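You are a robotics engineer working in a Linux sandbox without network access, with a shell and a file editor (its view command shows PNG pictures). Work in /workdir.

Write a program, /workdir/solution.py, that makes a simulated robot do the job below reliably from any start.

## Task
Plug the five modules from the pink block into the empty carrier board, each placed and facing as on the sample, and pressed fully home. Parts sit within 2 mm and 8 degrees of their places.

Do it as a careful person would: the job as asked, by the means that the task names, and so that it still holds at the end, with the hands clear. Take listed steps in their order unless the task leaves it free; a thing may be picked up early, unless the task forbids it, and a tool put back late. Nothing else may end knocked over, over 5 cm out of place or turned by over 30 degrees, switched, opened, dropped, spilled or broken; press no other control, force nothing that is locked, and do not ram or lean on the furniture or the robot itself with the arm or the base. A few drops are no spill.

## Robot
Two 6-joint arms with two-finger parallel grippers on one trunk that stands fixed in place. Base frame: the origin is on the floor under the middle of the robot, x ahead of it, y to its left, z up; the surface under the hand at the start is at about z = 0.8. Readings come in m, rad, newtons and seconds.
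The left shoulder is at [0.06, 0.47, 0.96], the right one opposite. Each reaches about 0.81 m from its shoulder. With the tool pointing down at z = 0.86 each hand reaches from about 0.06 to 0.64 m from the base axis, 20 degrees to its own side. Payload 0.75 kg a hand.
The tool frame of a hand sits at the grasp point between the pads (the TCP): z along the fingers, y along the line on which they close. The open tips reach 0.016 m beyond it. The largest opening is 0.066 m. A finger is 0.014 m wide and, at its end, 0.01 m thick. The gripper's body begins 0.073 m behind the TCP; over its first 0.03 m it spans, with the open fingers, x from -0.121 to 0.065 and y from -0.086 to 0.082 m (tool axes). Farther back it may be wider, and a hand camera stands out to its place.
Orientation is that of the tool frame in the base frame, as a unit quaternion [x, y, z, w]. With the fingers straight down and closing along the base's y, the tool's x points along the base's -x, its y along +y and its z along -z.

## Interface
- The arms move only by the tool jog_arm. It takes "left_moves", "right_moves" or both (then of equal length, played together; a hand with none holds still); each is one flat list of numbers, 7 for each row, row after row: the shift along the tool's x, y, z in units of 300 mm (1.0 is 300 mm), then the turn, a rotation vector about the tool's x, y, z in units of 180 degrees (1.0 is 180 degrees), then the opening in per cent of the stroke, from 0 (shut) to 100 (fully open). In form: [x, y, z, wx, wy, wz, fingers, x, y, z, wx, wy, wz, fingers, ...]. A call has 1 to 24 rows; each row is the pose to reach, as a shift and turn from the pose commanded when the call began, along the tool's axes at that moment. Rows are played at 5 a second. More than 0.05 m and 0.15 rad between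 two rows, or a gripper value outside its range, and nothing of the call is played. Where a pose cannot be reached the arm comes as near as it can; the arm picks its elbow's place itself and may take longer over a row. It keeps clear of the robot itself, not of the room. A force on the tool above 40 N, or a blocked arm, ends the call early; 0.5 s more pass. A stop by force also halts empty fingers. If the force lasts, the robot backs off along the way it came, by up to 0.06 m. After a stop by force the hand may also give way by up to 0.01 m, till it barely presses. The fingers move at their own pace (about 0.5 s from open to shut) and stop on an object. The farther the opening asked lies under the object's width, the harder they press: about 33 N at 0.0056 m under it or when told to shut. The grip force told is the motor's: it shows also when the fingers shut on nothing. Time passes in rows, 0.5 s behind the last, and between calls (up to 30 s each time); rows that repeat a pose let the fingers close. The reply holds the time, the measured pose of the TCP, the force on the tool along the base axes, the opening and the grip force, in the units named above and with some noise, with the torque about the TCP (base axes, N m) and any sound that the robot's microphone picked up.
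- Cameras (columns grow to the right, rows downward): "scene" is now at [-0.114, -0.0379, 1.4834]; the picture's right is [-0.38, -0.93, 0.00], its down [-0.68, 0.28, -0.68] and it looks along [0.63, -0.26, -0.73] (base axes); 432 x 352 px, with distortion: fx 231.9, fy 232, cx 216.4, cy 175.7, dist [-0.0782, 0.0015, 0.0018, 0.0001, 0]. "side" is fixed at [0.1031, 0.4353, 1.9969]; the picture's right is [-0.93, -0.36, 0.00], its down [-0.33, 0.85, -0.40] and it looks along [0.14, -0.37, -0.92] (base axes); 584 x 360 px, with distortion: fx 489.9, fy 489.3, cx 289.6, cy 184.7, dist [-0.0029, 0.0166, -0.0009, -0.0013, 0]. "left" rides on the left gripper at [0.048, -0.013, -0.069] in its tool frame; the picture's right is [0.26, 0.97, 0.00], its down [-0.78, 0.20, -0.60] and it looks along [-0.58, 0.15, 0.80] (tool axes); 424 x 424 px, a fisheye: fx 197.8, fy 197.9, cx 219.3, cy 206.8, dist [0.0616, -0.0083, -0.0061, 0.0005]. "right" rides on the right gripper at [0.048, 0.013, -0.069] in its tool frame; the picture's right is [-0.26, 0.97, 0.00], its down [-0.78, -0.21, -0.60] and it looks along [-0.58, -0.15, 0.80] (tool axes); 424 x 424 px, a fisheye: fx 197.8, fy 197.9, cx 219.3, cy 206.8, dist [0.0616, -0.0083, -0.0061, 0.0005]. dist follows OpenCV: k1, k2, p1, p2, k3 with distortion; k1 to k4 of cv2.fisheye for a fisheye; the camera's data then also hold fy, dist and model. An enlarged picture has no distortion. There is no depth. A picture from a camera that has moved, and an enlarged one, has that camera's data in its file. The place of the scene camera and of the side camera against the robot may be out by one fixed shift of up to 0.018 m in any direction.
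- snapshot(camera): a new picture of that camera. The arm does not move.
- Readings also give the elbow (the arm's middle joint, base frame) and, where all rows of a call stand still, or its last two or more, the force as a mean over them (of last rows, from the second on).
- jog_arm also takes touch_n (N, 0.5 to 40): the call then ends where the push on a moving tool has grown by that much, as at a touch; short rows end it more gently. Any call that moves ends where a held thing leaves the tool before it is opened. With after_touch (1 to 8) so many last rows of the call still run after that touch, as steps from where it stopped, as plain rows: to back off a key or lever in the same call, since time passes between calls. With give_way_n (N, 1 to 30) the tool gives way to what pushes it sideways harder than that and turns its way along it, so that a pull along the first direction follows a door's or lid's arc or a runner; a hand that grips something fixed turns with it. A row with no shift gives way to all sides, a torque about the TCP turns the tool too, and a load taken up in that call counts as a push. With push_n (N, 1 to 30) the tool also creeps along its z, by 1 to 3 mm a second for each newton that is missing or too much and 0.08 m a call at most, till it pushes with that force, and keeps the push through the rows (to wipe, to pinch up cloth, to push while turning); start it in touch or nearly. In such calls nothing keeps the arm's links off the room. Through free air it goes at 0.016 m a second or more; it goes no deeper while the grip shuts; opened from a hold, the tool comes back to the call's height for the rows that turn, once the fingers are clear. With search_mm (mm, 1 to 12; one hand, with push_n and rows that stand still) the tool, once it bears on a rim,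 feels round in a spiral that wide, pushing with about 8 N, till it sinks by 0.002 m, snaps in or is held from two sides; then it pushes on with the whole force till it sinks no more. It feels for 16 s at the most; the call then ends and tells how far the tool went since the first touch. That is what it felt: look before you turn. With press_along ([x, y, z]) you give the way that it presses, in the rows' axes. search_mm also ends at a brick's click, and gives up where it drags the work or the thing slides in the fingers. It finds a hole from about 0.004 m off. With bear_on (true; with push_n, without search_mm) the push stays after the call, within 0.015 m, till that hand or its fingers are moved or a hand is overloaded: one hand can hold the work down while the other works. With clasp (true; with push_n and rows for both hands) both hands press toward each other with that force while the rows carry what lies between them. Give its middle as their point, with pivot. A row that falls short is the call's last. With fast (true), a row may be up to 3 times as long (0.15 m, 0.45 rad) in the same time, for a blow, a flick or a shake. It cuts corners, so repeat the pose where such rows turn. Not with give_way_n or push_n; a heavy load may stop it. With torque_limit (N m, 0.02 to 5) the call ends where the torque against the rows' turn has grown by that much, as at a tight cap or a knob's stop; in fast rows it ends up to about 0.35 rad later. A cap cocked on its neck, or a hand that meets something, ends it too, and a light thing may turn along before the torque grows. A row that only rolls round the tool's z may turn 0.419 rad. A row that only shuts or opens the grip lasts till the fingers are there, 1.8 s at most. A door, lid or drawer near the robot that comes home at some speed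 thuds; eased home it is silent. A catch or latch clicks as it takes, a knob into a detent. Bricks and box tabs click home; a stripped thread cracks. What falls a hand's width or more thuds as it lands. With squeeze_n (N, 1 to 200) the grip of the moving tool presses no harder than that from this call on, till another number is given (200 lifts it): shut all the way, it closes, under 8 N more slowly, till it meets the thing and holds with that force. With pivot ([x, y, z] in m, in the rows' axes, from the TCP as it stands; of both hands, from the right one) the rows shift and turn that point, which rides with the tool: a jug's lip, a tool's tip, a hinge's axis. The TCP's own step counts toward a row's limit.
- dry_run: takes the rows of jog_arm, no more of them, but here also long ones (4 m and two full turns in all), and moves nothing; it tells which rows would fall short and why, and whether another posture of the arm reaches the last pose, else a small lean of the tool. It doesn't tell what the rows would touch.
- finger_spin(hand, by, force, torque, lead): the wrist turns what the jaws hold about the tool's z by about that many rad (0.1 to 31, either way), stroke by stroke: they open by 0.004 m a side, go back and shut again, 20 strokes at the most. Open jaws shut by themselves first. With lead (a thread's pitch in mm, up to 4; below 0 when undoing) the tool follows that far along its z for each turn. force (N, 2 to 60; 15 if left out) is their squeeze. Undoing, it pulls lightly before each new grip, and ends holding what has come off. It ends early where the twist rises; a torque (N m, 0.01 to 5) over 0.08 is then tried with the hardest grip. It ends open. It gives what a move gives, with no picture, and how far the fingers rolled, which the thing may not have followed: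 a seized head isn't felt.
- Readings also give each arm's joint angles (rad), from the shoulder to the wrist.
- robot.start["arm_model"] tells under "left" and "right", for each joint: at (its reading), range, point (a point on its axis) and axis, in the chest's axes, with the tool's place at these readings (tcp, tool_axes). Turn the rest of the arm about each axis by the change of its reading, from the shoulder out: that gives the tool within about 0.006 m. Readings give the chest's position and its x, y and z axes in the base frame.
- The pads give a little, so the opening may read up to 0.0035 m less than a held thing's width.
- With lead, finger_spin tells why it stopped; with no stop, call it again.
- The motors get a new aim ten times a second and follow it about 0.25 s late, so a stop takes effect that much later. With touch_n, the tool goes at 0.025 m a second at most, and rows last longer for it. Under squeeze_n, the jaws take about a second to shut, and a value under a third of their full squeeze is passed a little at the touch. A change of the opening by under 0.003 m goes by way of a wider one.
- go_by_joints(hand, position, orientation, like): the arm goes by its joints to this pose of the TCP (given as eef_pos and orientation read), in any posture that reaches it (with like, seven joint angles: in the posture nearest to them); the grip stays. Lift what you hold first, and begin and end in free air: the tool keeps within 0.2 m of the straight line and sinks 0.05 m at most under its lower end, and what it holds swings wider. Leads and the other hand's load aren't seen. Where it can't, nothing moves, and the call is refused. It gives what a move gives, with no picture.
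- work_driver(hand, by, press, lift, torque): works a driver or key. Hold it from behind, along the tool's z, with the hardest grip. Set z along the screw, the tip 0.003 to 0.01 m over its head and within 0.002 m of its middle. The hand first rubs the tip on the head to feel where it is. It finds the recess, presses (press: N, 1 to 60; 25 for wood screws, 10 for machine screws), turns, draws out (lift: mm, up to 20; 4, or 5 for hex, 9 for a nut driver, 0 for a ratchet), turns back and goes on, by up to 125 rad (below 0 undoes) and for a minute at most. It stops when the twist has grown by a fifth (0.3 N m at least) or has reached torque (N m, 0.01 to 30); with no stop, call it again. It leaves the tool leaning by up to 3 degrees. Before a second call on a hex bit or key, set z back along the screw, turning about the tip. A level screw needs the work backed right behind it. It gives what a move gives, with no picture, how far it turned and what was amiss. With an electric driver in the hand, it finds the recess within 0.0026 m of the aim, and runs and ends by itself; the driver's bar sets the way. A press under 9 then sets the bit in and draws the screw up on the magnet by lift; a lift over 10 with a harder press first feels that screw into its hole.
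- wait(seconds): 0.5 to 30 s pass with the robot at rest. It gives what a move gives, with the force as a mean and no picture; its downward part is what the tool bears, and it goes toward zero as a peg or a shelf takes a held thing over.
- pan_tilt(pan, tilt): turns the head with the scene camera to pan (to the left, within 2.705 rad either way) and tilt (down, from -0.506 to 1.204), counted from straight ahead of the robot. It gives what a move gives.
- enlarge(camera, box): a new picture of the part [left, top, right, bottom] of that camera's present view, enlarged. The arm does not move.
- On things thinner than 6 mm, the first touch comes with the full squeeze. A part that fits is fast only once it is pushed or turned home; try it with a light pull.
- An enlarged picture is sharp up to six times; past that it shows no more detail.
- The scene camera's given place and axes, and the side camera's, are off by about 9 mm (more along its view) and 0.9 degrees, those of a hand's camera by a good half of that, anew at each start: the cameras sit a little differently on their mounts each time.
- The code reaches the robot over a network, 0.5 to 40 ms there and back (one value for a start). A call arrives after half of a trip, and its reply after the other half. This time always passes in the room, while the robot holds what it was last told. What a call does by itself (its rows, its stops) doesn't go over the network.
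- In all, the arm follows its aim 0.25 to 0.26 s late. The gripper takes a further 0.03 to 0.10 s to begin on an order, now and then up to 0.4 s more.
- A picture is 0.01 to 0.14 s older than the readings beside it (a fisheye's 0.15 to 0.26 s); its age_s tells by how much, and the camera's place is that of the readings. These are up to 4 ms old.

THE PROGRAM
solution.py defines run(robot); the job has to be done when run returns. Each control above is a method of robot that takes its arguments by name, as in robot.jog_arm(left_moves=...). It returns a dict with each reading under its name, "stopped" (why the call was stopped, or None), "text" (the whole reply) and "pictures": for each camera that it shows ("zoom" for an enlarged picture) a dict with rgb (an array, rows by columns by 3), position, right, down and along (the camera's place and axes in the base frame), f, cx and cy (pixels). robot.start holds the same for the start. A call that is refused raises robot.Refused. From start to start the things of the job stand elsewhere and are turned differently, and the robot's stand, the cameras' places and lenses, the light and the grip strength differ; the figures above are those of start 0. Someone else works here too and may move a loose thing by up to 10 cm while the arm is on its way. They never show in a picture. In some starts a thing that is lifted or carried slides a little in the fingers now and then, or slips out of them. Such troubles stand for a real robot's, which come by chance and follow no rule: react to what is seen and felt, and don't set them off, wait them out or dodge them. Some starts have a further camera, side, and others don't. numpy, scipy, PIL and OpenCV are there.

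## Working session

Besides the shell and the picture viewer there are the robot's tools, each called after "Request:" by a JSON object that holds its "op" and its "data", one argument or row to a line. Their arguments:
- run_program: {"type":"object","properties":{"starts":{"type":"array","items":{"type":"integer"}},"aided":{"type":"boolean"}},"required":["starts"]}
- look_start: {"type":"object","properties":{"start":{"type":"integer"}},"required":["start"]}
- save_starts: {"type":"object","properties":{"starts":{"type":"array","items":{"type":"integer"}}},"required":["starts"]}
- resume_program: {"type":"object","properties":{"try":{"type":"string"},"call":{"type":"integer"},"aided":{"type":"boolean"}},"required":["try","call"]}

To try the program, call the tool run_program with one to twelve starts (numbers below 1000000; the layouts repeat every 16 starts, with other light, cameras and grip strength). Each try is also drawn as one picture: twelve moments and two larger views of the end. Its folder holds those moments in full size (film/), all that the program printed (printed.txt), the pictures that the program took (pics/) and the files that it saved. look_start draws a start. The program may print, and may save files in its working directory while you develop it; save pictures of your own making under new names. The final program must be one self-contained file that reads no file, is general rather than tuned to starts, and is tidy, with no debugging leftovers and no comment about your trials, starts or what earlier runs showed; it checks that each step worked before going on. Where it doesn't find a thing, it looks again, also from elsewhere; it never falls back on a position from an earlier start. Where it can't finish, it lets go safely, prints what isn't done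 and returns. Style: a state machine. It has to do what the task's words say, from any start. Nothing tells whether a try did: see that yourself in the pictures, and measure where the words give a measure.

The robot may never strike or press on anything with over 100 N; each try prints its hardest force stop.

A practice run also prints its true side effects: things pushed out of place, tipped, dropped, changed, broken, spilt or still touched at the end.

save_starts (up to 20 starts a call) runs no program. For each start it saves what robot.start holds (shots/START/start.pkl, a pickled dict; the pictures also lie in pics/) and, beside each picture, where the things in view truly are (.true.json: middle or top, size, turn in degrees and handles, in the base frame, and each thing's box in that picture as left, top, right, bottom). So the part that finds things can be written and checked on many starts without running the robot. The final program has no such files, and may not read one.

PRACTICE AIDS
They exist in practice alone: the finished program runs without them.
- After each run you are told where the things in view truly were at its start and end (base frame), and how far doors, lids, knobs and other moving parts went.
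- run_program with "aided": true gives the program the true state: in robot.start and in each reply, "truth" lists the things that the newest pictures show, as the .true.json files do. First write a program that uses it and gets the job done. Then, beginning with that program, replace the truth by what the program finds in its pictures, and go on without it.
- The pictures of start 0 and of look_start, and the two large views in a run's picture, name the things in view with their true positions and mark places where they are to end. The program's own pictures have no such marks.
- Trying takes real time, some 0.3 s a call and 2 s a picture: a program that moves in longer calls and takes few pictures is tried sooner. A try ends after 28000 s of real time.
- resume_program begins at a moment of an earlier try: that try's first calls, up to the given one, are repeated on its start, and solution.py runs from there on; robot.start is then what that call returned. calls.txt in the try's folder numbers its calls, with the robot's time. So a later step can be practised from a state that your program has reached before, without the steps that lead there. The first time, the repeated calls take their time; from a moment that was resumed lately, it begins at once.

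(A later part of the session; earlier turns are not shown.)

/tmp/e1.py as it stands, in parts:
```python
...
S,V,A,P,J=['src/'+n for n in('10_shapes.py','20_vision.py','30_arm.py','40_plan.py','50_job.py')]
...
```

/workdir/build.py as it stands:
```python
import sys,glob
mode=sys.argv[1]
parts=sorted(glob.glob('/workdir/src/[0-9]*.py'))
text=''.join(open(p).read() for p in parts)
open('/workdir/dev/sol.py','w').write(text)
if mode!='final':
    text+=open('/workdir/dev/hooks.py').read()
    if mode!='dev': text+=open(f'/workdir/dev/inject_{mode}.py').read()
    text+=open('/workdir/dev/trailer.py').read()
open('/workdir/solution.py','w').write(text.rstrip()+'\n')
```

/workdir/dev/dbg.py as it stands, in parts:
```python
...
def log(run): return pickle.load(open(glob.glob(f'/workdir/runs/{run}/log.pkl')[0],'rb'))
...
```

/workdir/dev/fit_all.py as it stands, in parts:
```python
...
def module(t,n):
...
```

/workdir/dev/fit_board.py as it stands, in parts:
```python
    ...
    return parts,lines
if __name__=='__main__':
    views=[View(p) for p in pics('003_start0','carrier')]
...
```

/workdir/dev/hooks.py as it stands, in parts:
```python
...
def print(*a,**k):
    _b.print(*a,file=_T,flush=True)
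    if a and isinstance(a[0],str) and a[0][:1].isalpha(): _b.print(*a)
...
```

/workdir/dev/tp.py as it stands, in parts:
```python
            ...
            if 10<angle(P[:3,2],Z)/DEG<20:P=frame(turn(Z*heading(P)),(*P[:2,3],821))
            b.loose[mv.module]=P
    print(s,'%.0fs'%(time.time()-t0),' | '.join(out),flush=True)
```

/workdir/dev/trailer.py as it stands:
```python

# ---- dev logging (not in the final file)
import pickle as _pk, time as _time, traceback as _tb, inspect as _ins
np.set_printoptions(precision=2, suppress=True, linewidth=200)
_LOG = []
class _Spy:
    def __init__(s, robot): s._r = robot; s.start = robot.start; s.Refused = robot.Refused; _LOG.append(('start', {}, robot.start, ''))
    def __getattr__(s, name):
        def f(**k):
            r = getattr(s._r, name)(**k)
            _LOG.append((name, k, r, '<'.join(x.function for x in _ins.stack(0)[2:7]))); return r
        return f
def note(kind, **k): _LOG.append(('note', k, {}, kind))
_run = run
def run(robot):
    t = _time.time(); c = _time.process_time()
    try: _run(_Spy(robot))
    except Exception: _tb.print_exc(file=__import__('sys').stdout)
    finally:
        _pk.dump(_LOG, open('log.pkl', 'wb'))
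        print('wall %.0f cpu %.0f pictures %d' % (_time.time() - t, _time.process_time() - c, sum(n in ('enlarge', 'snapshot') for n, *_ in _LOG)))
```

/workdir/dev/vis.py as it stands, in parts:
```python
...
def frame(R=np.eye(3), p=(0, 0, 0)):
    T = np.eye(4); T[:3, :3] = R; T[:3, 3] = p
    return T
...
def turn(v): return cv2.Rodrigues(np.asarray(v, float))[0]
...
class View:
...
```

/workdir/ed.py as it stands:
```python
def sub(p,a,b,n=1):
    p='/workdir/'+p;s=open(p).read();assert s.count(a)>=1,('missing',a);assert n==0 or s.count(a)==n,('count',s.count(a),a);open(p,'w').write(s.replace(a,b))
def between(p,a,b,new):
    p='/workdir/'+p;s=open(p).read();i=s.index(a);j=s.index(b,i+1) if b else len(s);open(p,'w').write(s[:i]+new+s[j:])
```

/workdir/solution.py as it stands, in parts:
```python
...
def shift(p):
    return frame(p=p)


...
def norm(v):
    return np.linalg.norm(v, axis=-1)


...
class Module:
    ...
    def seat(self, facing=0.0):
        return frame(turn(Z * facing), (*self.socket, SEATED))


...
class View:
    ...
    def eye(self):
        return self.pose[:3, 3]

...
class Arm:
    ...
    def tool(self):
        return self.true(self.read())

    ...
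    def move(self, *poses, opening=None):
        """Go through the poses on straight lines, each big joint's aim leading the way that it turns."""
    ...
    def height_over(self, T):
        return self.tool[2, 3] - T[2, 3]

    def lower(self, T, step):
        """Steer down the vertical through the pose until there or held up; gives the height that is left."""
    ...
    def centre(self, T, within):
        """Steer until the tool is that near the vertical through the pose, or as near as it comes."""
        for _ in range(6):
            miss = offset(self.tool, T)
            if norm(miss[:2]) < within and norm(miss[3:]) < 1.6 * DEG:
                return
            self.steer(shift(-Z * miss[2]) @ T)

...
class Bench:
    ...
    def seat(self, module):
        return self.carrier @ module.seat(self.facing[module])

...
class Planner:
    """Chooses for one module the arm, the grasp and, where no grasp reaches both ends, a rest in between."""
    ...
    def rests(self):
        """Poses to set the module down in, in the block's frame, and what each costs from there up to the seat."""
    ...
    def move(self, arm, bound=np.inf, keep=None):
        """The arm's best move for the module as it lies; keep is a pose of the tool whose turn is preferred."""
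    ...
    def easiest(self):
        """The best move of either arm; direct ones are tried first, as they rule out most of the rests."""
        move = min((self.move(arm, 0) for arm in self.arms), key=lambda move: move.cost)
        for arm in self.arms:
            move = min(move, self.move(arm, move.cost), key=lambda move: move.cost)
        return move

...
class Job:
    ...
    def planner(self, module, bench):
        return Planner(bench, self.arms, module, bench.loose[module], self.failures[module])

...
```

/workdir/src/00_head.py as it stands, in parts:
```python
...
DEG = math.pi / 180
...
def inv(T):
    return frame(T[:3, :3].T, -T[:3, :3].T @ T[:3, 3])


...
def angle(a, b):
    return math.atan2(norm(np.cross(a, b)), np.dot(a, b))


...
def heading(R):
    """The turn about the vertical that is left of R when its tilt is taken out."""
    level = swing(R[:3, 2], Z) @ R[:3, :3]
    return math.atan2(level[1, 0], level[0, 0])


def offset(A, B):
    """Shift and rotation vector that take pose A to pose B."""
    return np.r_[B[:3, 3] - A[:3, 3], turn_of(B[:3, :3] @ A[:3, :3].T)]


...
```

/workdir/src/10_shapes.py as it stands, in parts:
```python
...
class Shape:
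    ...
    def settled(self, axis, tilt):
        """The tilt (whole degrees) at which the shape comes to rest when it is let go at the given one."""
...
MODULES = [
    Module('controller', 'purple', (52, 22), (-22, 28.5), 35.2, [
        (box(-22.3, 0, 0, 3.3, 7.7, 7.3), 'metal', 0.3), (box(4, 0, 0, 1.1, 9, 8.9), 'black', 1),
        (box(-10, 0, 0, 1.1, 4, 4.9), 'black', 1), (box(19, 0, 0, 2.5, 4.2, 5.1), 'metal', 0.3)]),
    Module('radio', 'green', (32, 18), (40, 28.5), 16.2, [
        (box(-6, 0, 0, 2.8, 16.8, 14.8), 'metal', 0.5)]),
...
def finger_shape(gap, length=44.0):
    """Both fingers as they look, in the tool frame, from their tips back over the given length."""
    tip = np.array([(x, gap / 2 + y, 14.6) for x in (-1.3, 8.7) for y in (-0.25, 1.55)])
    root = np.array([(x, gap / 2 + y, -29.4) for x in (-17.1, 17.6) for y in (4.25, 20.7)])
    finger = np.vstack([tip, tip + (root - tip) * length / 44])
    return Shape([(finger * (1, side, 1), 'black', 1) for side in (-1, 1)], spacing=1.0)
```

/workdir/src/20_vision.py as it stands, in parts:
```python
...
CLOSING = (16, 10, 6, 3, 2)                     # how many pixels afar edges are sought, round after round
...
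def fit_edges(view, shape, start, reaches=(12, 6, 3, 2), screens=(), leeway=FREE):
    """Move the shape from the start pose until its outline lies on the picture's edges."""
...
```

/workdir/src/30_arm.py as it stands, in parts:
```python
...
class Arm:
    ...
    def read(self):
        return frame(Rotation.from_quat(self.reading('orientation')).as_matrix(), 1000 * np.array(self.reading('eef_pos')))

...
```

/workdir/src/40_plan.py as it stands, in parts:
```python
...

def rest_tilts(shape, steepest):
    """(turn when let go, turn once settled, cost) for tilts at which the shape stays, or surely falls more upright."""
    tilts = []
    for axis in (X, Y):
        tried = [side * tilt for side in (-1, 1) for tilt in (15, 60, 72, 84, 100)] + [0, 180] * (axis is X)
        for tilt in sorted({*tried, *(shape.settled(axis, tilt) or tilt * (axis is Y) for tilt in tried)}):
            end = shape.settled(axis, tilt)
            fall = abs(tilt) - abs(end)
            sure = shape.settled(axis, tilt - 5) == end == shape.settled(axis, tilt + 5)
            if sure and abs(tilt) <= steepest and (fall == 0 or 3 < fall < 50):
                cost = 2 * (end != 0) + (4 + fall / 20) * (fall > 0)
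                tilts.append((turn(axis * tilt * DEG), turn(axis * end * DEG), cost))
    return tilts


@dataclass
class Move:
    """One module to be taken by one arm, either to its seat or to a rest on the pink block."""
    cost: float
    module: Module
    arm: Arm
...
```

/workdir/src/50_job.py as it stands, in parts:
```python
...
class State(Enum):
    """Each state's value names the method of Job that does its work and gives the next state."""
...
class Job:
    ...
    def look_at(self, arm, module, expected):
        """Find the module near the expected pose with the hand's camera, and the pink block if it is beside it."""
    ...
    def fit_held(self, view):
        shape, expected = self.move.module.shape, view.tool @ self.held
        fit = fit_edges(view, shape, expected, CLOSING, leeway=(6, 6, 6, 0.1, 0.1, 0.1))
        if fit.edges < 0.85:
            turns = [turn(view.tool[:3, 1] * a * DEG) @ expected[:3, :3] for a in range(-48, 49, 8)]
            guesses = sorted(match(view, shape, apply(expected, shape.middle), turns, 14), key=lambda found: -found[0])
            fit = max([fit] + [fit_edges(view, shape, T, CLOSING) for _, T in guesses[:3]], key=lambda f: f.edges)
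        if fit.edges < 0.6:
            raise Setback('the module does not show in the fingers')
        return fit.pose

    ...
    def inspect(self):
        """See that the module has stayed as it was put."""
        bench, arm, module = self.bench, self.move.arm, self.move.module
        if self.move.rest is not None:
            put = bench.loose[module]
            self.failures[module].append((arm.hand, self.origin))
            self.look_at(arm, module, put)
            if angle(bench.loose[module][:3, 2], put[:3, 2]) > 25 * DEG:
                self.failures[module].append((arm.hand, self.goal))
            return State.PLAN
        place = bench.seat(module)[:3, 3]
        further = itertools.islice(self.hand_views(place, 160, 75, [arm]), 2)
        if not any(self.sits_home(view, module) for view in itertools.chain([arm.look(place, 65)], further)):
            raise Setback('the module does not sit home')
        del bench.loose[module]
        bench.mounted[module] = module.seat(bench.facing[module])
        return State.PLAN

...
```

View /workdir/v/t.png

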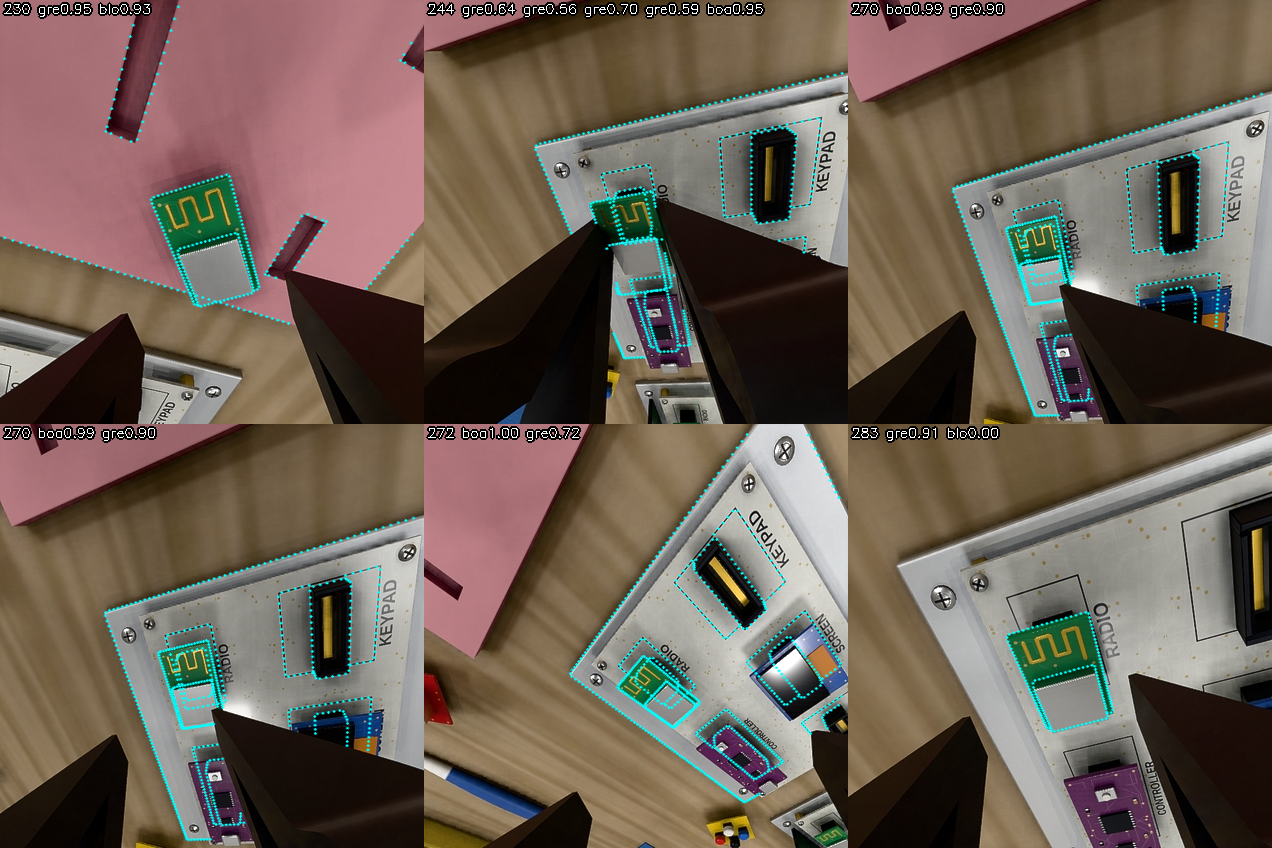

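```bash
cd /workdir/dev && cat > mkheld.py <<'E'
from dbg import *
def rd(r,h): return frame(Rotation.from_quat(r[h+'_orientation']).as_matrix(),1000*np.array(r[h+'_eef_pos']))
out=[]
for f in sorted(glob.glob('../runs/01[4-9]_*/log.pkl')+glob.glob('../runs/02*/log.pkl')):
    L=pickle.load(open(f,'rb'));last=L[0][2];ident=None;held=None;n=-1;fresh=False
    for name,k,r,t in L:
        if name!='note':n+=1
        if 'left_eef_pos' in r:last=r
        if name=='enlarge':pic=r['pictures']['zoom'];cam=k['camera'];truth=r.get('truth',[]);picread=last;fresh=True
        if name=='note' and t=='fit' and k['who']=='identify' and cam!='scene':ident=(k,picread,cam)
        if name=='jog_arm' and 'grip<grasp' in t:
            kk,pr,h=ident;held=inv(kk['screens'][0]@inv(rd(pr,h))@rd(r,h))@kk['pose'];held[1,3]=0;first=True
        if name=='note' and t=='fit' and k['who']=='fit_held' and fresh:
            fresh=False
            tr=[x for x in truth if x['name'].startswith(k['name']) and 'module' in x['name']]
            if tr and first: out.append(dict(run=f[8:-8],n=n,pic=pic,cam=k['cam'],tool=k['screens'][0],gap=k['gap'],held=held,name=k['name'],pose=k['pose'],truth=tr[0],edges=k['edges']))
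            first=False
pickle.dump(out,open('sets/held.pkl','wb'));print(len(out))
E
python3 mkheld.py; ls -la sets; cat > th.py <<'E'
from dbg import *
S=pickle.load(open('sets/held.pkl','rb'));M={m.colour:m for m in MODULES}
def view(s):
    v=View(s['pic']);v.pose=s['cam'];v.tool=s['tool'];v.screens=[(finger_shape(s['gap'],75),v.tool)];return v
if __name__=='__main__':
  for s in S:
    E=s['tool']@s['held'];t=lambda T:angle(T[:3,2],Z)/DEG
    d=offset(s['held'],inv(s['tool'])@s['pose'])/np.repeat((1,DEG),3)
    if abs(t(s['pose'])-s['truth']['tilt'])>2.5 or abs(t(E)-s['truth']['tilt'])>2.5: print(s['run'],s['n'],s['name'],'e%.2f'%s['edges'],'true',s['truth']['tilt'],'expected %.1f fit %.1f'%(t(E),t(s['pose'])),d.round(1))
E
python3 th.py
```

```text
145
total 209800
drwxr-xr-x 2 agent agent     4096 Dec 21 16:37 .
drwxr-xr-x 6 agent agent     4096 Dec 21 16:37 ..
-rw-r--r-- 1 agent agent 20305595 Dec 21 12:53 011_start0.pkl
-rw-r--r-- 1 agent agent 18670369 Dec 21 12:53 012_start1.pkl
-rw-r--r-- 1 agent agent       37 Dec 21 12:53 012_start2.pkl
-rw-r--r-- 1 agent agent 21857253 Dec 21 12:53 013_start15.pkl
-rw-r--r-- 1 agent agent 22218032 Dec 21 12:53 013_start2.pkl
-rw-r--r-- 1 agent agent 26289845 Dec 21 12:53 013_start4.pkl
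-rw-r--r-- 1 agent agent 27075644 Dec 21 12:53 013_start9.pkl
-rw-r--r-- 1 agent agent 78387357 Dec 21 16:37 held.pkl
014_start5 276 blue e0.85 true 1 expected 0.1 fit 9.9 [ 1.1 -0.1  1.2  6.4 -7.3  2.1]
014_start6 141 red e0.89 true 4 expected 0.3 fit 3.5 [ 0.8 -0.3 -0.5  1.8  2.8 -0.2]
014_start6 331 green e0.81 true 5 expected 1.0 fit 7.0 [ 1.6  0.2 -3.   6.6  2.8  0.5]
014_start6 359 green e0.86 true 4 expected 0.6 fit 3.2 [ 2.1 -0.1 -0.4 -2.4 -2.   0.6]
014_start7 110 purple e0.96 true 4 expected 0.4 fit 3.9 [-0.1  0.3 -1.8  4.1 -0.1 -0.6]
014_start7 221 yellow e0.94 true 4 expected 0.2 fit 3.9 [ 0.2 -0.2 -0.6 -3.7  0.2  0.2]
014_start8 134 green e0.89 true 3 expected 0.3 fit 3.1 [ 0.8  0.  -1.9  2.4 -2.1 -0.8]
015_start17 178 red e0.88 true 3 expected 0.5 fit 3.7 [-0.6  0.2 -0.9 -3.9 -1.4 -0.4]
015_start18 86 green e0.94 true 5 expected 0.2 fit 4.2 [ 2.1  0.2 -1.4 -4.3 -0.4  0.3]
015_start20 99 purple e0.95 true 4 expected 0.3 fit 1.5 [-0.2 -0.1 -0.5 -0.1 -1.7  0.4]
015_start20 178 red e0.78 true 1 expected 0.5 fit 3.5 [ 1.7  0.2 -2.1  2.1 -3.2  1.7]
015_start20 219 yellow e0.77 true 4 expected 0.3 fit 3.4 [-1.3 -0.2  1.  -2.3  1.1  2.7]
015_start20 287 green e0.98 true 57 expected 59.5 fit 60.0 [ 2.6 -0.1 -1.3 -0.  -0.4  0.7]
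015_start27 51 green e0.98 true 4 expected 0.6 fit 3.0 [-0.3 -0.  -0.7 -3.5  0.1  0.6]
015_start27 80 blue e0.97 true 4 expected 0.0 fit 3.4 [ 2.3  0.1 -1.  -3.2  0.6  0.9]
015_start28 148 purple e0.92 true 4 expected 0.4 fit 3.0 [ 0.8  0.  -0.7 -0.8 -3.1 -0.2]
015_start29 61 blue e0.85 true 4 expected 0.7 fit 2.9 [-1.1  0.2 -0.2 -1.1 -3.3 -1.3]
015_start29 132 green e0.94 true 3 expected 0.4 fit 3.0 [ 0.8 -0.2 -1.5 -2.5  0.7 -0.2]
015_start29 218 red e0.79 true 3 expected 0.3 fit 1.2 [-2.1  0.   0.1  0.2  0.9 -0.4]
016_start33 117 blue e0.34 true 35 expected 0.1 fit 4.0 [ 4.  -0.8 -0.6 -2.8 -2.7 -3.9]
016_start33 140 purple e0.95 true 3 expected 0.1 fit 2.5 [ 2.1  0.3 -0.1  2.5 -0.1 -0.3]
016_start33 260 yellow e0.87 true 6 expected 0.2 fit 6.0 [ 1.5  0.1 -0.4  0.4 -5.8 -1.6]
016_start40 210 red e0.85 true 3 expected 0.3 fit 2.7 [ 0.4  0.  -4.1  2.1 -0.3  1.1]
017_start35 101 green e0.54 true 46 expected 0.4 fit 2.6 [-4.6  0.2  0.6  0.8 -2.1  0.1]
017_start35 133 yellow e0.22 true 29 expected 0.5 fit 1.8 [ 0.2 -0.5  3.9  1.5  0.  -0.1]
017_start44 159 yellow e0.98 true 3 expected 0.1 fit 3.2 [-1.4 -0.  -0.9 -3.3  0.2 -0.4]
017_start44 275 green e0.85 true 78 expected 84.2 fit 80.7 [-3.7  0.   0.8  0.2 -3.5  0. ]
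017_start46 234 purple e0.95 true 3 expected 0.4 fit 2.6 [ 1.4 -0.2 -1.2 -2.2  0.   0.5]
018_start30 366 red e0.72 true 0 expected 0.3 fit 3.6 [ 2.4  0.3 -1.  -0.7 -3.3  0.3]
018_start38 240 green e0.88 true 8 expected 0.5 fit 7.9 [-1.3 -0.2 -0.8 -7.6  0.1  1.3]
018_start38 296 green e0.88 true 6 expected 0.1 fit 6.3 [-2.4 -0.3  1.2  4.  -4.5 -1.9]
018_start38 354 red e0.82 true 4 expected 0.5 fit 3.6 [-3.1 -0.3 -0.5 -3.4 -0.8  0.9]
```

```bash
cd /workdir && rm -f dev/sets/01*.pkl && python3 - <<'E'
from ed import *
between('src/40_plan.py',"def rest_tilts","@dataclass\nclass Move",'''def rest_tilts(shape, steepest):
    """(turn when let go, turn once settled, cost) for tilts at which the shape stays, or surely falls more upright.

    A lopsided module is not expected to stand on its plug, but to lean over to its heavy side."""
    lopsided = np.sign(shape.centroid[1]) * (abs(shape.centroid[1]) > 0.5)
    standing = turn(X * shape.settled(X, -30 * lopsided) * DEG)
    tilts = []
    for axis in (X, Y):
        tried = [side * tilt for side in (-1, 1) for tilt in (15, 60, 72, 84, 100)] + [0, 180] * (axis is X)
        for tilt in sorted({*tried, *(shape.settled(axis, tilt) or tilt * (axis is Y) for tilt in tried)}):
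            end = shape.settled(axis, tilt)
            fall = abs(tilt) - abs(end)
            sure = shape.settled(axis, tilt - 5) == end == shape.settled(axis, tilt + 5)
            if sure and abs(tilt) <= steepest and (fall == 0 or 3 < fall < 50):
                cost = 2 * (end != 0) + (4 + fall / 20) * (fall > 0)
                tilts.append((turn(axis * tilt * DEG), turn(axis * end * DEG) if end else standing, cost))
    return tilts


''')
sub('src/50_job.py',"""            fit = max([fit] + [fit_edges(view, shape, T, CLOSING) for _, T in guesses[:3]], key=lambda f: f.edges)
""","""            slipped = max((fit_edges(view, shape, T, CLOSING) for _, T in guesses[:3]), key=lambda other: other.edges)
            fit = slipped if slipped.edges > fit.edges + 0.1 else fit
""")
sub('src/50_job.py',"""            put = bench.loose[module]
            self.failures[module].append((arm.hand, self.origin))
            self.look_at(arm, module, put)
            if angle(bench.loose[module][:3, 2], put[:3, 2]) > 25 * DEG:
                self.failures[module].append((arm.hand, self.goal))
            return State.PLAN
""","""            self.failures[module].append((arm.hand, self.origin))
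            self.look_at(arm, module, bench.loose[module])
            return State.PLAN
""")
E
python3 build.py dev; cd dev; python3 - <<'E'
import re
s=open('tp.py').read()
s=s.replace("            b.loose[mv.module]=P\n","            if mv.module.colour=='blue' and angle(P[:3,2],Z)<.4:P=frame(turn(Z*heading(P))@turn(-X*38*DEG),(*P[:2,3],820))\n            b.loose[mv.module]=P\n")
open('tp.py','w').write(s)
E
(timeout 550 python3 tp.py 1 4 9 > /tmp/a.txt & timeout 550 python3 tp.py 14 15 13 > /tmp/b.txt; wait; cat /tmp/a.txt /tmp/b.txt)
```

```text
plan: the keypad module is out of reach
1 2s blu LY c3.0 g1.5 0/1.58>0/1.76  | pur LY c0.0 g0.0 0/0.87>0/1.69  | gre LX c1.0 g1.0 0/1.15>0/1.49  | red LY c0.7 g0.0 -12/0.90>-12/1.77  | STUCK
4 14s blu LX c6.7 g2.5 -6/0.68>-6/0.92  | pur RX c9.8 g1.0 -12/1.70>-12/0.90 REST0 | pur LY c3.1 g0.0 -24/0.78>-24/1.04  | gre RX c12.0 g1.0 -12/0.74>-12/0.90 REST0 | gre LY c4.8 g0.0 -24/0.78>-24/0.77  | red LY c12.3 g2.0 -36/0.51>-36/1.46  | yel RY c17.1 g0.0 -29/0.55>-29/0.66 REST0 | yel LY c3.5 g0.0 24/0.72>24/1.02 
9 34s gre RY c6.4 g0.0 29/1.12>29/0.74  | yel LX c12.0 g1.0 -24/0.84>-24/0.80 REST0 | yel LY c3.0 g0.0 -18/0.66>-18/1.15  | blu LY c25.9 g1.5 -12/0.69>-12/0.80  | pur RY c18.7 g0.5 -36/0.47>-36/0.88 REST0 | pur LY c1.8 g0.0 -18/0.79>-18/1.21  | red RX c22.5 g1.0 -29/1.24>31/1.08 REST41 | red RX c9.8 g1.0 22/1.07>-18/1.24 REST0 | red LY c1.6 g0.0 -18/0.85>-18/0.95 
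14 19s red LX c5.6 g2.5 -18/0.86>-18/1.48  | gre LX c1.8 g1.0 -12/1.05>-12/0.81  | yel LY c4.9 g0.0 -29/0.73>-29/1.32  | pur RY c6.7 g0.0 0/1.33>0/0.81 REST0 | pur LY c1.6 g0.0 -18/0.85>-18/1.21  | blu RY c16.5 g0.0 -29/0.72>29/0.88 REST59 | blu LY c4.5 g0.0 29/1.08>-29/1.48 
15 16s blu LX c8.4 g2.0 24/0.63>24/1.13  | gre LX c1.2 g1.0 -6/1.49>-6/1.19  | red LY c1.2 g1.0 -6/0.83>-6/1.67  | pur RY c5.2 g0.0 0/1.69>0/0.86 REST0 | pur LY c0.2 g0.0 -6/0.88>-6/1.43  | yel LX c38.0 g6.5 26/1.36>-12/0.94 REST0 | yel LY c0.0 g0.0 0/0.89>0/1.26 
13 11s blu LX c5.6 g2.5 -6/0.83>-6/1.35  | pur LY c0.0 g0.0 0/0.92>0/1.15  | gre LX c1.0 g1.0 0/1.09>0/0.86  | yel RY c5.1 g0.0 30/1.44>29/0.72  | red RY c16.1 g0.5 -36/0.54>-36/0.92 REST0 | red LY c0.7 g0.0 -12/0.90>-12/1.56 
```

```bash
cd /workdir && cat > dev/inject_stand.py <<'E'

# ---- standing the blue module up, again and again
_B=MODULES[2];_E={'k':0,'tau':0,'mode':0}
def rest_tilts(shape,steepest): return [(turn(X*_E['tau']*DEG),np.eye(3),0)]
_best=Planner.best;_eff=Planner.effort
def _effort(self,arm,poses,grasps):
    if len(poses)==1 and norm(poses[0][:3,3]-self.bench.seat(self.module)[:3,3])<1e-6: return np.full((1,len(grasps)),60.0)
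    return _eff(self,arm,poses,grasps)
Planner.effort=_effort
def _b2(self,arm,grasps,taking,bound=np.inf):
    m=_best(self,arm,grasps,taking+(0 if len(grasps)==1 else _E['bias'][(np.abs(grasps['pose'][:,1,1])>.5)*1])-0,np.inf)
    return m
_rests=Planner.rests.func
Planner.rests=property(lambda self:(_rests(self)[0],np.zeros(len(_rests(self)[0]))) if not hasattr(self,'_r') else self._r)
def _r(self):
    if not hasattr(self,'_r'): a=_rests(self)[0];self._r=(a,np.zeros(len(a)))
    return self._r
Planner.rests=property(_r)
Planner.best=_b2
def _plan(self):
    b=self.bench
    if not hasattr(self,'rng'): self.rng=np.random.default_rng(int(abs(b.carrier[0,3])*1000))
    self.failures[_B].clear();self.setbacks.clear()
    if _E['k']>=26: return State.DONE
    if _B not in b.loose: return State.SEARCH
    _E['tau']=self.rng.choice([-4,-2.5,-1,0.5,2]);_E['mode']=int(self.rng.integers(2));_E['bias']=self.rng.uniform(0,3,2)
    self.move=self.planner(_B,b).easiest()
    return State.APPROACH if np.isfinite(self.move.cost) and self.move.rest is not None else State.DONE
Job.plan=_plan
_sd=Job.set_down
def _set(self):
    arm=self.move.arm
    if _E['mode']==0: r=_sd(self)
    else:
        arm.lower(shift(Z*5)@self.goal,6);arm.centre(shift(Z*5)@self.goal,2);arm.lower(shift(Z*0.6)@self.goal,2)
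    M=arm.tool@self.held;_E['k']+=1
    _E['line']='STAND tau %.1f mode %d %s lean %d up %s height %.1f push %.1f'%(_E['tau'],_E['mode'],'Y' if abs(self.held[1,1])>.5 else 'X',angle(arm.tool[:3,2],-Z)/DEG,(M[2,:2]/DEG).round(1),arm.height_over(self.goal),arm.push-arm.friction)
    return State.RELEASE
Job.set_down=_set
_ins0=Job.inspect
def _insp(self):
    r=_ins0(self);print(' '+_E['line'],'->',(np.arcsin(self.bench.loose[_B][2,:2])/DEG).round());return r
Job.inspect=_insp
Job.MOST_STEPS=300
E
python3 build.py stand && python3 -c "import ast;ast.parse(open('solution.py').read())"
```

```text
(no output)
```

Request:
{"op": "run_program", "data": {
  "starts": [0,3,12,7],
  "aided": true
}}

```text
start 0: the program ran to its end; ended at 786 s after 636 calls; force stops 0; side effects: none; picture: runs/019_start0/film.png
truly, at the start (base frame, m): purple controller module middle [0.34, -0.213, 0.808], turned -92.0 degrees; green radio module middle [0.286, -0.076, 0.808], turned 161.0 degrees; red thumbstick module middle [0.41, -0.169, 0.819], turned 124.0 degrees; blue screen module middle [0.292, -0.011, 0.807], turned -132.0 degrees; yellow keypad module middle [0.487, -0.026, 0.81], turned -149.0 degrees; pink antistatic block middle [0.378, -0.066, 0.804], turned -90.0 degrees; flux brush middle [0.55, 0.0, 0.808], turned -90.0 degrees; white trackball middle [0.413, -0.242, 0.818], turned -110.0 degrees; black parts tray middle [0.413, -0.242, 0.808], turned -110.0 degrees; sponge middle [0.65, 0.02, 0.816]; bench cloth middle [0.623, 0.238, 0.801]; small green lead board middle [0.63, -0.15, 0.804], turned -90.0 degrees
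truly, at the end (base frame, m): purple controller module middle [0.34, -0.213, 0.808], turned -92.0 degrees; green radio module middle [0.286, -0.076, 0.808], turned 161.0 degrees; red thumbstick module middle [0.41, -0.169, 0.819], turned 124.0 degrees; blue screen module middle [0.366, -0.039, 0.816], turned -92.0 degrees; yellow keypad module middle [0.487, -0.026, 0.81], turned -149.0 degrees; white trackball middle [0.413, -0.242, 0.818], turned -110.0 degrees; black parts tray middle [0.413, -0.242, 0.808], turned -110.0 degrees; direction pad middle [0.586, -0.537, 0.827], turned to 0.0 degrees (shut 0.0, open 5.0); gamepad front shell middle [0.586, -0.556, 0.814], turned -90.0 degrees; thumbstick cap middle [0.664, -0.52, 0.811], turned -90.0 degrees; gamepad back shell middle [0.575, -0.713, 0.821], turned -90.0 degrees; bench cloth middle [0.623, 0.238, 0.801]; green circuit board middle [0.672, -0.61, 0.803], turned -90.0 degrees; grid mat middle [0.677, -0.6, 0.801], turned -90.0 degrees; white ball holder middle [0.717, -0.547, 0.819], turned -90.0 degrees; right rear paddle middle [0.575, -0.754, 0.83], slid to -0.0 (shut 0.0, open 0.001)
truly, parts that move: direction pad turns from 0 (shut) to 5 (open) degrees: 0 at the start, 0 to 0 on the way, 0 at the end; right rear paddle slides from 0 (shut) to 1 (open) mm: -0 at the start, -0 to -0 on the way, -0 at the end
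Not plugged in: controller, radio, screen, keypad, thumbstick.
wall 626 cpu 103 pictures 100

start 3: the program ran to its end; ended at 743 s after 631 calls; force stops 0; side effects: none; picture: runs/019_start3/film.png
truly, at the start (base frame, m): purple controller module middle [0.495, -0.103, 0.808], turned 170.0 degrees; green radio module middle [0.501, -0.178, 0.808], turned -15.0 degrees; red thumbstick module middle [0.321, -0.274, 0.819], turned -164.0 degrees; blue screen module middle [0.45, -0.046, 0.807], turned -92.0 degrees; yellow keypad module middle [0.377, -0.342, 0.81], turned -99.0 degrees; white trackball middle [0.452, -0.319, 0.818], turned -56.0 degrees; black parts tray middle [0.452, -0.319, 0.808], turned -56.0 degrees; pink antistatic block middle [0.378, -0.166, 0.804], turned -90.0 degrees; small green lead board middle [0.63, -0.25, 0.804], turned -90.0 degrees; flux brush middle [0.55, -0.1, 0.808], turned -90.0 degrees; solder reel middle [0.697, -0.38, 0.813], turned -90.0 degrees; gamepad front shell middle [0.586, -0.656, 0.814], turned -90.0 degrees; bench cloth middle [0.623, 0.138, 0.801]; thumbstick cap middle [0.664, -0.62, 0.811], turned -90.0 degrees; sponge middle [0.65, -0.08, 0.816]
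truly, at the end (base frame, m): purple controller module middle [0.495, -0.103, 0.808], turned 170.0 degrees; green radio module middle [0.501, -0.178, 0.808], turned -15.0 degrees; red thumbstick module middle [0.321, -0.274, 0.819], turned -164.0 degrees; blue screen module middle [0.356, -0.139, 0.816], turned -89.0 degrees; yellow keypad module middle [0.377, -0.342, 0.81], turned -99.0 degrees; white trackball middle [0.452, -0.319, 0.818], turned -56.0 degrees; black parts tray middle [0.452, -0.319, 0.808], turned -56.0 degrees; pink antistatic block middle [0.382, -0.17, 0.804], turned -90.0 degrees; direction pad middle [0.587, -0.637, 0.827], turned to 0.0 degrees (shut 0.0, open 5.0); gamepad front shell middle [0.586, -0.656, 0.814], turned -90.0 degrees; small green lead board middle [0.63, -0.25, 0.804], turned -90.0 degrees; thumbstick cap middle [0.664, -0.62, 0.811], turned -90.0 degrees; solder reel middle [0.697, -0.38, 0.813], turned -90.0 degrees
truly, parts that move: direction pad turns from 0 (shut) to 5 (open) degrees: 0 at the start, 0 to 0 on the way, 0 at the end
Not plugged in: controller, radio, screen, keypad, thumbstick.
wall 589 cpu 92 pictures 100

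start 12: the program ran to its end; ended at 757 s after 631 calls; force stops 0; side effects: none; picture: runs/019_start12/film.png
truly, at the start (base frame, m): purple controller module middle [0.332, -0.084, 0.808], turned 174.0 degrees; green radio module middle [0.249, 0.125, 0.808], turned 68.0 degrees; red thumbstick module middle [0.353, 0.094, 0.819], turned -159.0 degrees; blue screen module middle [0.238, 0.032, 0.807], turned 1.0 degrees; yellow keypad module middle [0.44, 0.156, 0.81], turned 34.0 degrees; pink antistatic block middle [0.328, 0.034, 0.804], turned -90.0 degrees; white trackball middle [0.449, -0.109, 0.818], turned -88.0 degrees; black parts tray middle [0.449, -0.109, 0.808], turned -88.0 degrees; flux brush middle [0.5, 0.1, 0.808], turned -90.0 degrees; bench cloth middle [0.573, 0.338, 0.801]; small green lead board middle [0.58, -0.05, 0.804], turned -90.0 degrees; sponge middle [0.6, 0.12, 0.816]
truly, at the end (base frame, m): purple controller module middle [0.332, -0.084, 0.808], turned 174.0 degrees; green radio module middle [0.249, 0.125, 0.808], turned 68.0 degrees; red thumbstick module middle [0.35, 0.105, 0.816], turned -161.0 degrees; blue screen module middle [0.315, 0.036, 0.816], turned -90.0 degrees; yellow keypad module middle [0.44, 0.156, 0.81], turned 34.0 degrees; direction pad middle [0.536, -0.437, 0.827], turned to 0.0 degrees (shut 0.0, open 5.0); gamepad front shell middle [0.536, -0.456, 0.814], turned -90.0 degrees; left rear paddle middle [0.525, -0.573, 0.83], slid to -0.0 (shut 0.0, open 0.001); gamepad back shell middle [0.525, -0.613, 0.821], turned -90.0 degrees; right rear paddle middle [0.525, -0.654, 0.83], slid to -0.0 (shut 0.0, open 0.001); bench cloth middle [0.573, 0.338, 0.801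]; thumbstick cap middle [0.614, -0.42, 0.811], turned -90.0 degrees; green circuit board middle [0.622, -0.51, 0.803], turned -90.0 degrees; grid mat middle [0.627, -0.5, 0.801], turned -90.0 degrees; right shoulder bumper middle [0.602, -0.587, 0.809], turned -90.0 degrees; left shoulder bumper middle [0.619, -0.583, 0.811], turned -90.0 degrees
truly, parts that move: direction pad turns from 0 (shut) to 5 (open) degrees: 0 at the start, 0 to 0 on the way, 0 at the end; right rear paddle slides from 0 (shut) to 1 (open) mm: -0 at the start, -0 to -0 on the way, -0 at the end; left rear paddle slides from 0 (shut) to 1 (open) mm: -0 at the start, -0 to -0 on the way, -0 at the end
Not plugged in: controller, radio, screen, keypad, thumbstick.
wall 584 cpu 77 pictures 99

start 7: the program ran to its end; ended at 795 s after 645 calls; force stops 0; side effects: none; picture: runs/019_start7/film.png
truly, at the start (base frame, m): purple controller module middle [0.271, -0.07, 0.808], turned 94.0 degrees; green radio module middle [0.472, -0.003, 0.808], turned 117.0 degrees; red thumbstick module middle [0.498, -0.08, 0.819], turned -135.0 degrees; blue screen module middle [0.392, -0.216, 0.807], turned -160.0 degrees; yellow keypad module middle [0.32, -0.243, 0.81], turned -172.0 degrees; pink antistatic block middle [0.378, -0.116, 0.804], turned -90.0 degrees; flux brush middle [0.55, -0.05, 0.808], turned -90.0 degrees; white trackball middle [0.471, -0.223, 0.818], turned -89.0 degrees; black parts tray middle [0.471, -0.223, 0.808], turned -89.0 degrees; sponge middle [0.65, -0.03, 0.816]; bench cloth middle [0.623, 0.188, 0.801]; small green lead board middle [0.63, -0.2, 0.804], turned -90.0 degrees
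truly, at the end (base frame, m): purple controller module middle [0.271, -0.07, 0.808], turned 94.0 degrees; green radio module middle [0.472, -0.003, 0.808], turned 117.0 degrees; red thumbstick module middle [0.498, -0.08, 0.819], turned -135.0 degrees; blue screen module middle [0.369, -0.09, 0.816], turned -90.0 degrees; yellow keypad module middle [0.32, -0.243, 0.81], turned -172.0 degrees; white trackball middle [0.471, -0.223, 0.818], turned -89.0 degrees; black parts tray middle [0.471, -0.223, 0.808], turned -89.0 degrees; direction pad middle [0.586, -0.587, 0.827], turned to 0.0 degrees (shut 0.0, open 5.0); gamepad front shell middle [0.586, -0.606, 0.814], turned -90.0 degrees; pink antistatic block middle [0.385, -0.118, 0.804], turned -90.0 degrees; thumbstick cap middle [0.664, -0.57, 0.811], turned -90.0 degrees; solder reel middle [0.697, -0.33, 0.813], turned -90.0 degrees
truly, parts that move: direction pad turns from 0 (shut) to 5 (open) degrees: 0 at the start, 0 to 0 on the way, 0 at the end
approach (screen): the module is not where it was
Not plugged in: controller, radio, screen, keypad, thumbstick.
wall 640 cpu 106 pictures 105
```

```bash
cd /workdir/runs && grep -h STAND 019_*/trace.txt | sort -k5,5 -k3,3g | awk '{ $1="";print}' | sed 's/  */ /g;s/height/h/;s/mode /m/;s/lean /l/' | paste - - | cut -c1-170
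```

```text
 tau -4.0 m0 X l19 up [-0. -4.] h 0.8 push 6.4 -> [ -0. -39.]	 tau -4.0 m0 X l2 up [-0.2 -3.7] h -0.6 push 3.9 -> [-0. -0.]
 tau -4.0 m0 X l20 up [ 0. -3.8] h 0.2 push 5.4 -> [ 0. -39.]	 tau -4.0 m0 X l20 up [-0.2 -3.8] h 0.4 push 4.4 -> [ 0. -39.]
 tau -4.0 m0 X l25 up [-0.2 -3.8] h 1.0 push 4.8 -> [ -0. -39.]	 tau -4.0 m0 X l26 up [-0.5 -3.6] h 1.1 push 5.3 -> [ -1. -39.]
 tau -4.0 m0 X l3 up [-0.4 -3.8] h -0.9 push 5.8 -> [-0. 0.]	 tau -4.0 m0 Y l1 up [-0.2 -3.8] h 0.3 push 6.4 -> [-0. 0.]
 tau -4.0 m0 Y l2 up [ 0.1 -3.9] h 0.0 push 5.2 -> [ -1. -39.]	 tau -4.0 m0 Y l2 up [-0. -3.9] h 1.2 push 6.2 -> [ -0. -39.]
 tau -4.0 m0 Y l3 up [-0.2 -3.8] h -0.2 push 5.1 -> [-0. -0.]	 tau -4.0 m0 Y l4 up [ 0.1 -3.8] h 0.9 push 4.9 -> [ 0. -39.]
 tau -2.5 m0 X l14 up [-0.1 -2.1] h -1.5 push 8.4 -> [ 0. -0.]	 tau -2.5 m0 X l15 up [ 0.3 -2.4] h 0.8 push 5.8 -> [-0. 0.]
 tau -2.5 m0 X l15 up [ 0.4 -2.2] h 1.0 push 3.6 -> [ 0. -39.]	 tau -2.5 m0 X l15 up [-0.4 -2.2] h 1.0 push 4.5 -> [0. 0.]
 tau -2.5 m0 Y l1 up [ 0.1 -2.7] h -0.5 push 5.7 -> [-0. -0.]	 tau -2.5 m0 Y l2 up [-0. -2.4] h -0.2 push 4.8 -> [ 0. -0.]
 tau -1.0 m0 X l14 up [-0.4 -0.7] h 0.8 push 7.5 -> [ 0. -0.]	 tau -1.0 m0 X l17 up [ 0.3 -0.7] h 0.7 push 9.6 -> [ 0. -0.]
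 tau -1.0 m0 X l17 up [-0.1 -0.7] h 0.8 push 4.5 -> [ 0. -0.]	 tau -1.0 m0 X l29 up [ 0.3 -0.8] h 1.1 push 4.9 -> [-0. -0.]
 tau -1.0 m0 X l29 up [-0.2 -0.8] h 1.1 push 4.6 -> [-0. -0.]	 tau -1.0 m0 Y l0 up [ 0. -0.8] h 0.3 push 5.2 -> [-0. 0.]
 tau -1.0 m0 Y l0 up [ 0.2 -0.7] h 0.1 push 3.9 -> [-2. -0.]	 tau -1.0 m0 Y l0 up [-0.2 -0.8] h 1.0 push 6.3 -> [-0. -0.]
 tau -1.0 m0 Y l1 up [-0.2 -0.8] h 0.7 push 5.4 -> [-0. -0.]	 tau -1.0 m0 Y l2 up [ 0.1 -0.8] h 0.7 push 5.9 -> [ 0. -0.]
 tau -1.0 m0 Y l2 up [-0.1 -1.1] h 0.2 push 4.3 -> [0. 0.]	 tau -1.0 m0 Y l3 up [-0.3 -0.7] h -1.3 push 7.7 -> [ 0. -39.]
 tau 0.5 m0 X l18 up [-0.3 0.8] h -1.1 push 6.4 -> [ 0. -0.]	 tau 0.5 m0 X l18 up [-0.4 0.6] h 1.0 push 4.0 -> [ -0. -39.]
 tau 0.5 m0 X l18 up [-0.4 0.8] h -1.3 push 7.7 -> [ 1. -38.]	 tau 0.5 m0 X l18 up [0.1 0.7] h 1.2 push 5.4 -> [ 0. -0.]
 tau 0.5 m0 X l31 up [-0.1 0.8] h 1.2 push 6.6 -> [ -1. -39.]	 tau 0.5 m0 X l31 up [0. 0.7] h 1.1 push 3.7 -> [ -1. -39.]
 tau 0.5 m0 Y l0 up [-0.2 0.5] h 0.5 push 8.7 -> [0. 0.]	 tau 0.5 m0 Y l0 up [-0.2 0.6] h 0.3 push 9.7 -> [-0. -0.]
 tau 0.5 m0 Y l0 up [0.3 0.6] h 0.5 push 5.1 -> [ 0. -0.]	 tau 0.5 m0 Y l0 up [0.3 0.7] h 0.0 push 8.6 -> [-2. 0.]
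 tau 0.5 m0 Y l0 up [0.4 0.6] h 0.2 push 5.6 -> [-0. 0.]	 tau 0.5 m0 Y l0 up [0.5 0.5] h 0.3 push 7.8 -> [-2. 0.]
 tau 0.5 m0 Y l4 up [-0.3 0.8] h -1.4 push 7.1 -> [ 0. -39.]	 tau 2.0 m0 X l18 up [-0.1 2.4] h 0.8 push 7.4 -> [ 0. -39.]
 tau 2.0 m0 X l19 up [-0.1 2.3] h 1.3 push 4.3 -> [ -0. -39.]	 tau 2.0 m0 X l19 up [-0.1 2.4] h 0.1 push 4.0 -> [ 0. -0.]
 tau 2.0 m0 X l19 up [0.3 2.2] h 1.1 push 4.0 -> [ 0. -39.]	 tau 2.0 m0 X l2 up [-0.1 2. ] h 0.7 push 6.7 -> [ 0. -0.]
 tau 2.0 m0 X l32 up [-0.3 2.3] h 1.0 push 2.6 -> [ -1. -39.]	 tau 2.0 m0 X l32 up [-0.6 2.2] h 1.2 push 3.5 -> [ -1. -39.]
 tau 2.0 m0 X l33 up [0.1 2. ] h 1.0 push 4.6 -> [ -1. -39.]	 tau 2.0 m0 X l4 up [0.2 2.3] h 0.8 push 7.1 -> [ -0. -39.]
 tau 2.0 m0 Y l1 up [-0.3 2. ] h 0.5 push 4.1 -> [ 0. -39.]	 tau 2.0 m0 Y l4 up [-0.5 2.1] h 0.4 push 5.3 -> [ 0. -39.]
 tau -4.0 m1 X l1 up [ 0.2 -3.9] h 0.7 push 1.1 -> [ 0. -0.]	 tau -4.0 m1 X l19 up [ 0.6 -4.3] h -0.7 push -0.8 -> [ 0. -39.]
 tau -4.0 m1 X l19 up [-0. -3.9] h 1.2 push 2.5 -> [ -0. -39.]	 tau -4.0 m1 X l20 up [-0.1 -3.9] h 0.4 push 3.9 -> [ -0. -39.]
 tau -4.0 m1 X l26 up [-0.1 -3.6] h 1.0 push 1.0 -> [ -0. -39.]	 tau -4.0 m1 Y l1 up [ 0.2 -4.1] h -1.0 push -0.4 -> [-0. -0.]
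 tau -4.0 m1 Y l2 up [ 0. -4.] h 0.8 push 0.7 -> [0. 0.]	 tau -4.0 m1 Y l2 up [ 0.1 -4.1] h 0.8 push -1.5 -> [ -0. -39.]
 tau -4.0 m1 Y l6 up [ 0.1 -4.5] h 0.5 push -0.3 -> [ 0. -39.]	 tau -2.5 m1 X l14 up [ 0.2 -2.5] h 1.1 push 0.6 -> [ -0. -39.]
 tau -2.5 m1 X l28 up [ 0.2 -2.7] h 1.1 push 1.3 -> [-0. -0.]	 tau -2.5 m1 Y l0 up [ 0. -2.3] h 0.6 push -0.1 -> [0. 0.]
 tau -2.5 m1 Y l0 up [-0.2 -2.6] h 0.2 push 0.1 -> [0. 0.]	 tau -2.5 m1 Y l1 up [ 0.1 -2.6] h 1.0 push -0.6 -> [0. 0.]
 tau -2.5 m1 Y l1 up [ 0.2 -2.5] h 0.9 push 0.4 -> [-2. 0.]	 tau -2.5 m1 Y l2 up [ 0.3 -2.4] h 1.0 push 3.4 -> [0. 0.]
 tau -2.5 m1 Y l3 up [ 0.1 -2.6] h 0.8 push 0.9 -> [ 0. -0.]	 tau -2.5 m1 Y l3 up [-0.1 -2.5] h 1.0 push 4.0 -> [-0. -0.]
 tau -1.0 m1 X l0 up [ 0.1 -1.2] h 0.0 push -0.2 -> [-0. -0.]	 tau -1.0 m1 X l17 up [-0. -0.8] h 1.2 push 3.9 -> [-0. -0.]
 tau -1.0 m1 X l17 up [-0.2 -0.8] h 1.3 push 3.6 -> [ 0. -0.]	 tau -1.0 m1 X l30 up [-0. -0.7] h 1.4 push 1.4 -> [-0. -0.]
 tau -1.0 m1 Y l0 up [ 0.2 -1.1] h 0.7 push 2.1 -> [ 0. -0.]	 tau -1.0 m1 Y l0 up [-0. -0.9] h 0.3 push 1.3 -> [-0. -0.]
 tau -1.0 m1 Y l0 up [-0. -0.9] h 1.1 push 2.9 -> [-0. -0.]	 tau -1.0 m1 Y l0 up [-0. -1.] h 1.5 push 3.6 -> [-0. -0.]
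 tau -1.0 m1 Y l1 up [ 0. -1.] h 1.1 push -0.3 -> [ 0. -0.]	 tau -1.0 m1 Y l1 up [ 0.1 -1.3] h 0.3 push 1.2 -> [ 0. -0.]
 tau 0.5 m1 X l17 up [0.1 0.3] h -0.3 push 0.1 -> [ 0. -0.]	 tau 0.5 m1 X l31 up [-0.2 0.9] h 1.2 push 0.7 -> [ -1. -39.]
 tau 0.5 m1 X l31 up [0.1 0.6] h 1.4 push 2.5 -> [-0. -0.]	 tau 0.5 m1 Y l0 up [-0.2 0.5] h 0.7 push -0.4 -> [-0. 0.]
 tau 0.5 m1 Y l2 up [-0.1 0.6] h 0.7 push 0.3 -> [0. 0.]	 tau 0.5 m1 Y l2 up [-0.1 0.7] h 3.1 push 7.8 -> [ -0. -39.]
 tau 2.0 m1 X l1 up [0.1 2.1] h 1.0 push 0.8 -> [ -0. -39.]	 tau 2.0 m1 X l19 up [-0. 1.9] h 0.2 push -0.8 -> [ 0. -0.]
 tau 2.0 m1 X l19 up [-0. 2.2] h 1.2 push 3.0 -> [ 0. -39.]	 tau 2.0 m1 X l2 up [0. 2.2] h 1.1 push 4.2 -> [ 0. -38.]
 tau 2.0 m1 X l20 up [0.5 1.9] h -0.1 push 0.4 -> [ 0. -39.]	 tau 2.0 m1 X l3 up [-0.1 2. ] h 0.8 push 0.5 -> [ -0. -38.]
 tau 2.0 m1 X l3 up [0.1 1.9] h 1.6 push 3.3 -> [-0. 0.]	 tau 2.0 m1 X l32 up [-0. 2.1] h 1.1 push 1.2 -> [ -1. -39.]
 tau 2.0 m1 X l32 up [0.2 1.8] h 1.2 push 0.4 -> [ -0. -39.]	 tau 2.0 m1 X l32 up [0.3 2. ] h 1.1 push 1.6 -> [ -1. -39.]
 tau 2.0 m1 X l4 up [0. 2.] h -0.1 push -2.0 -> [ 0. -39.]	 tau 2.0 m1 Y l0 up [-0.2 1.6] h 0.7 push -0.2 -> [ 0. -38.]
 tau 2.0 m1 Y l0 up [0. 1.8] h 0.8 push 1.5 -> [ -0. -39.]	 tau 2.0 m1 Y l0 up [0.4 1.8] h 0.5 push 0.1 -> [ 0. -39.]
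 tau 2.0 m1 Y l1 up [-0.1 1.9] h 0.2 push 3.8 -> [ 0. -39.]	 tau 2.0 m1 Y l2 up [0. 1.8] h 1.0 push 0.3 -> [ -1. -39.]
```

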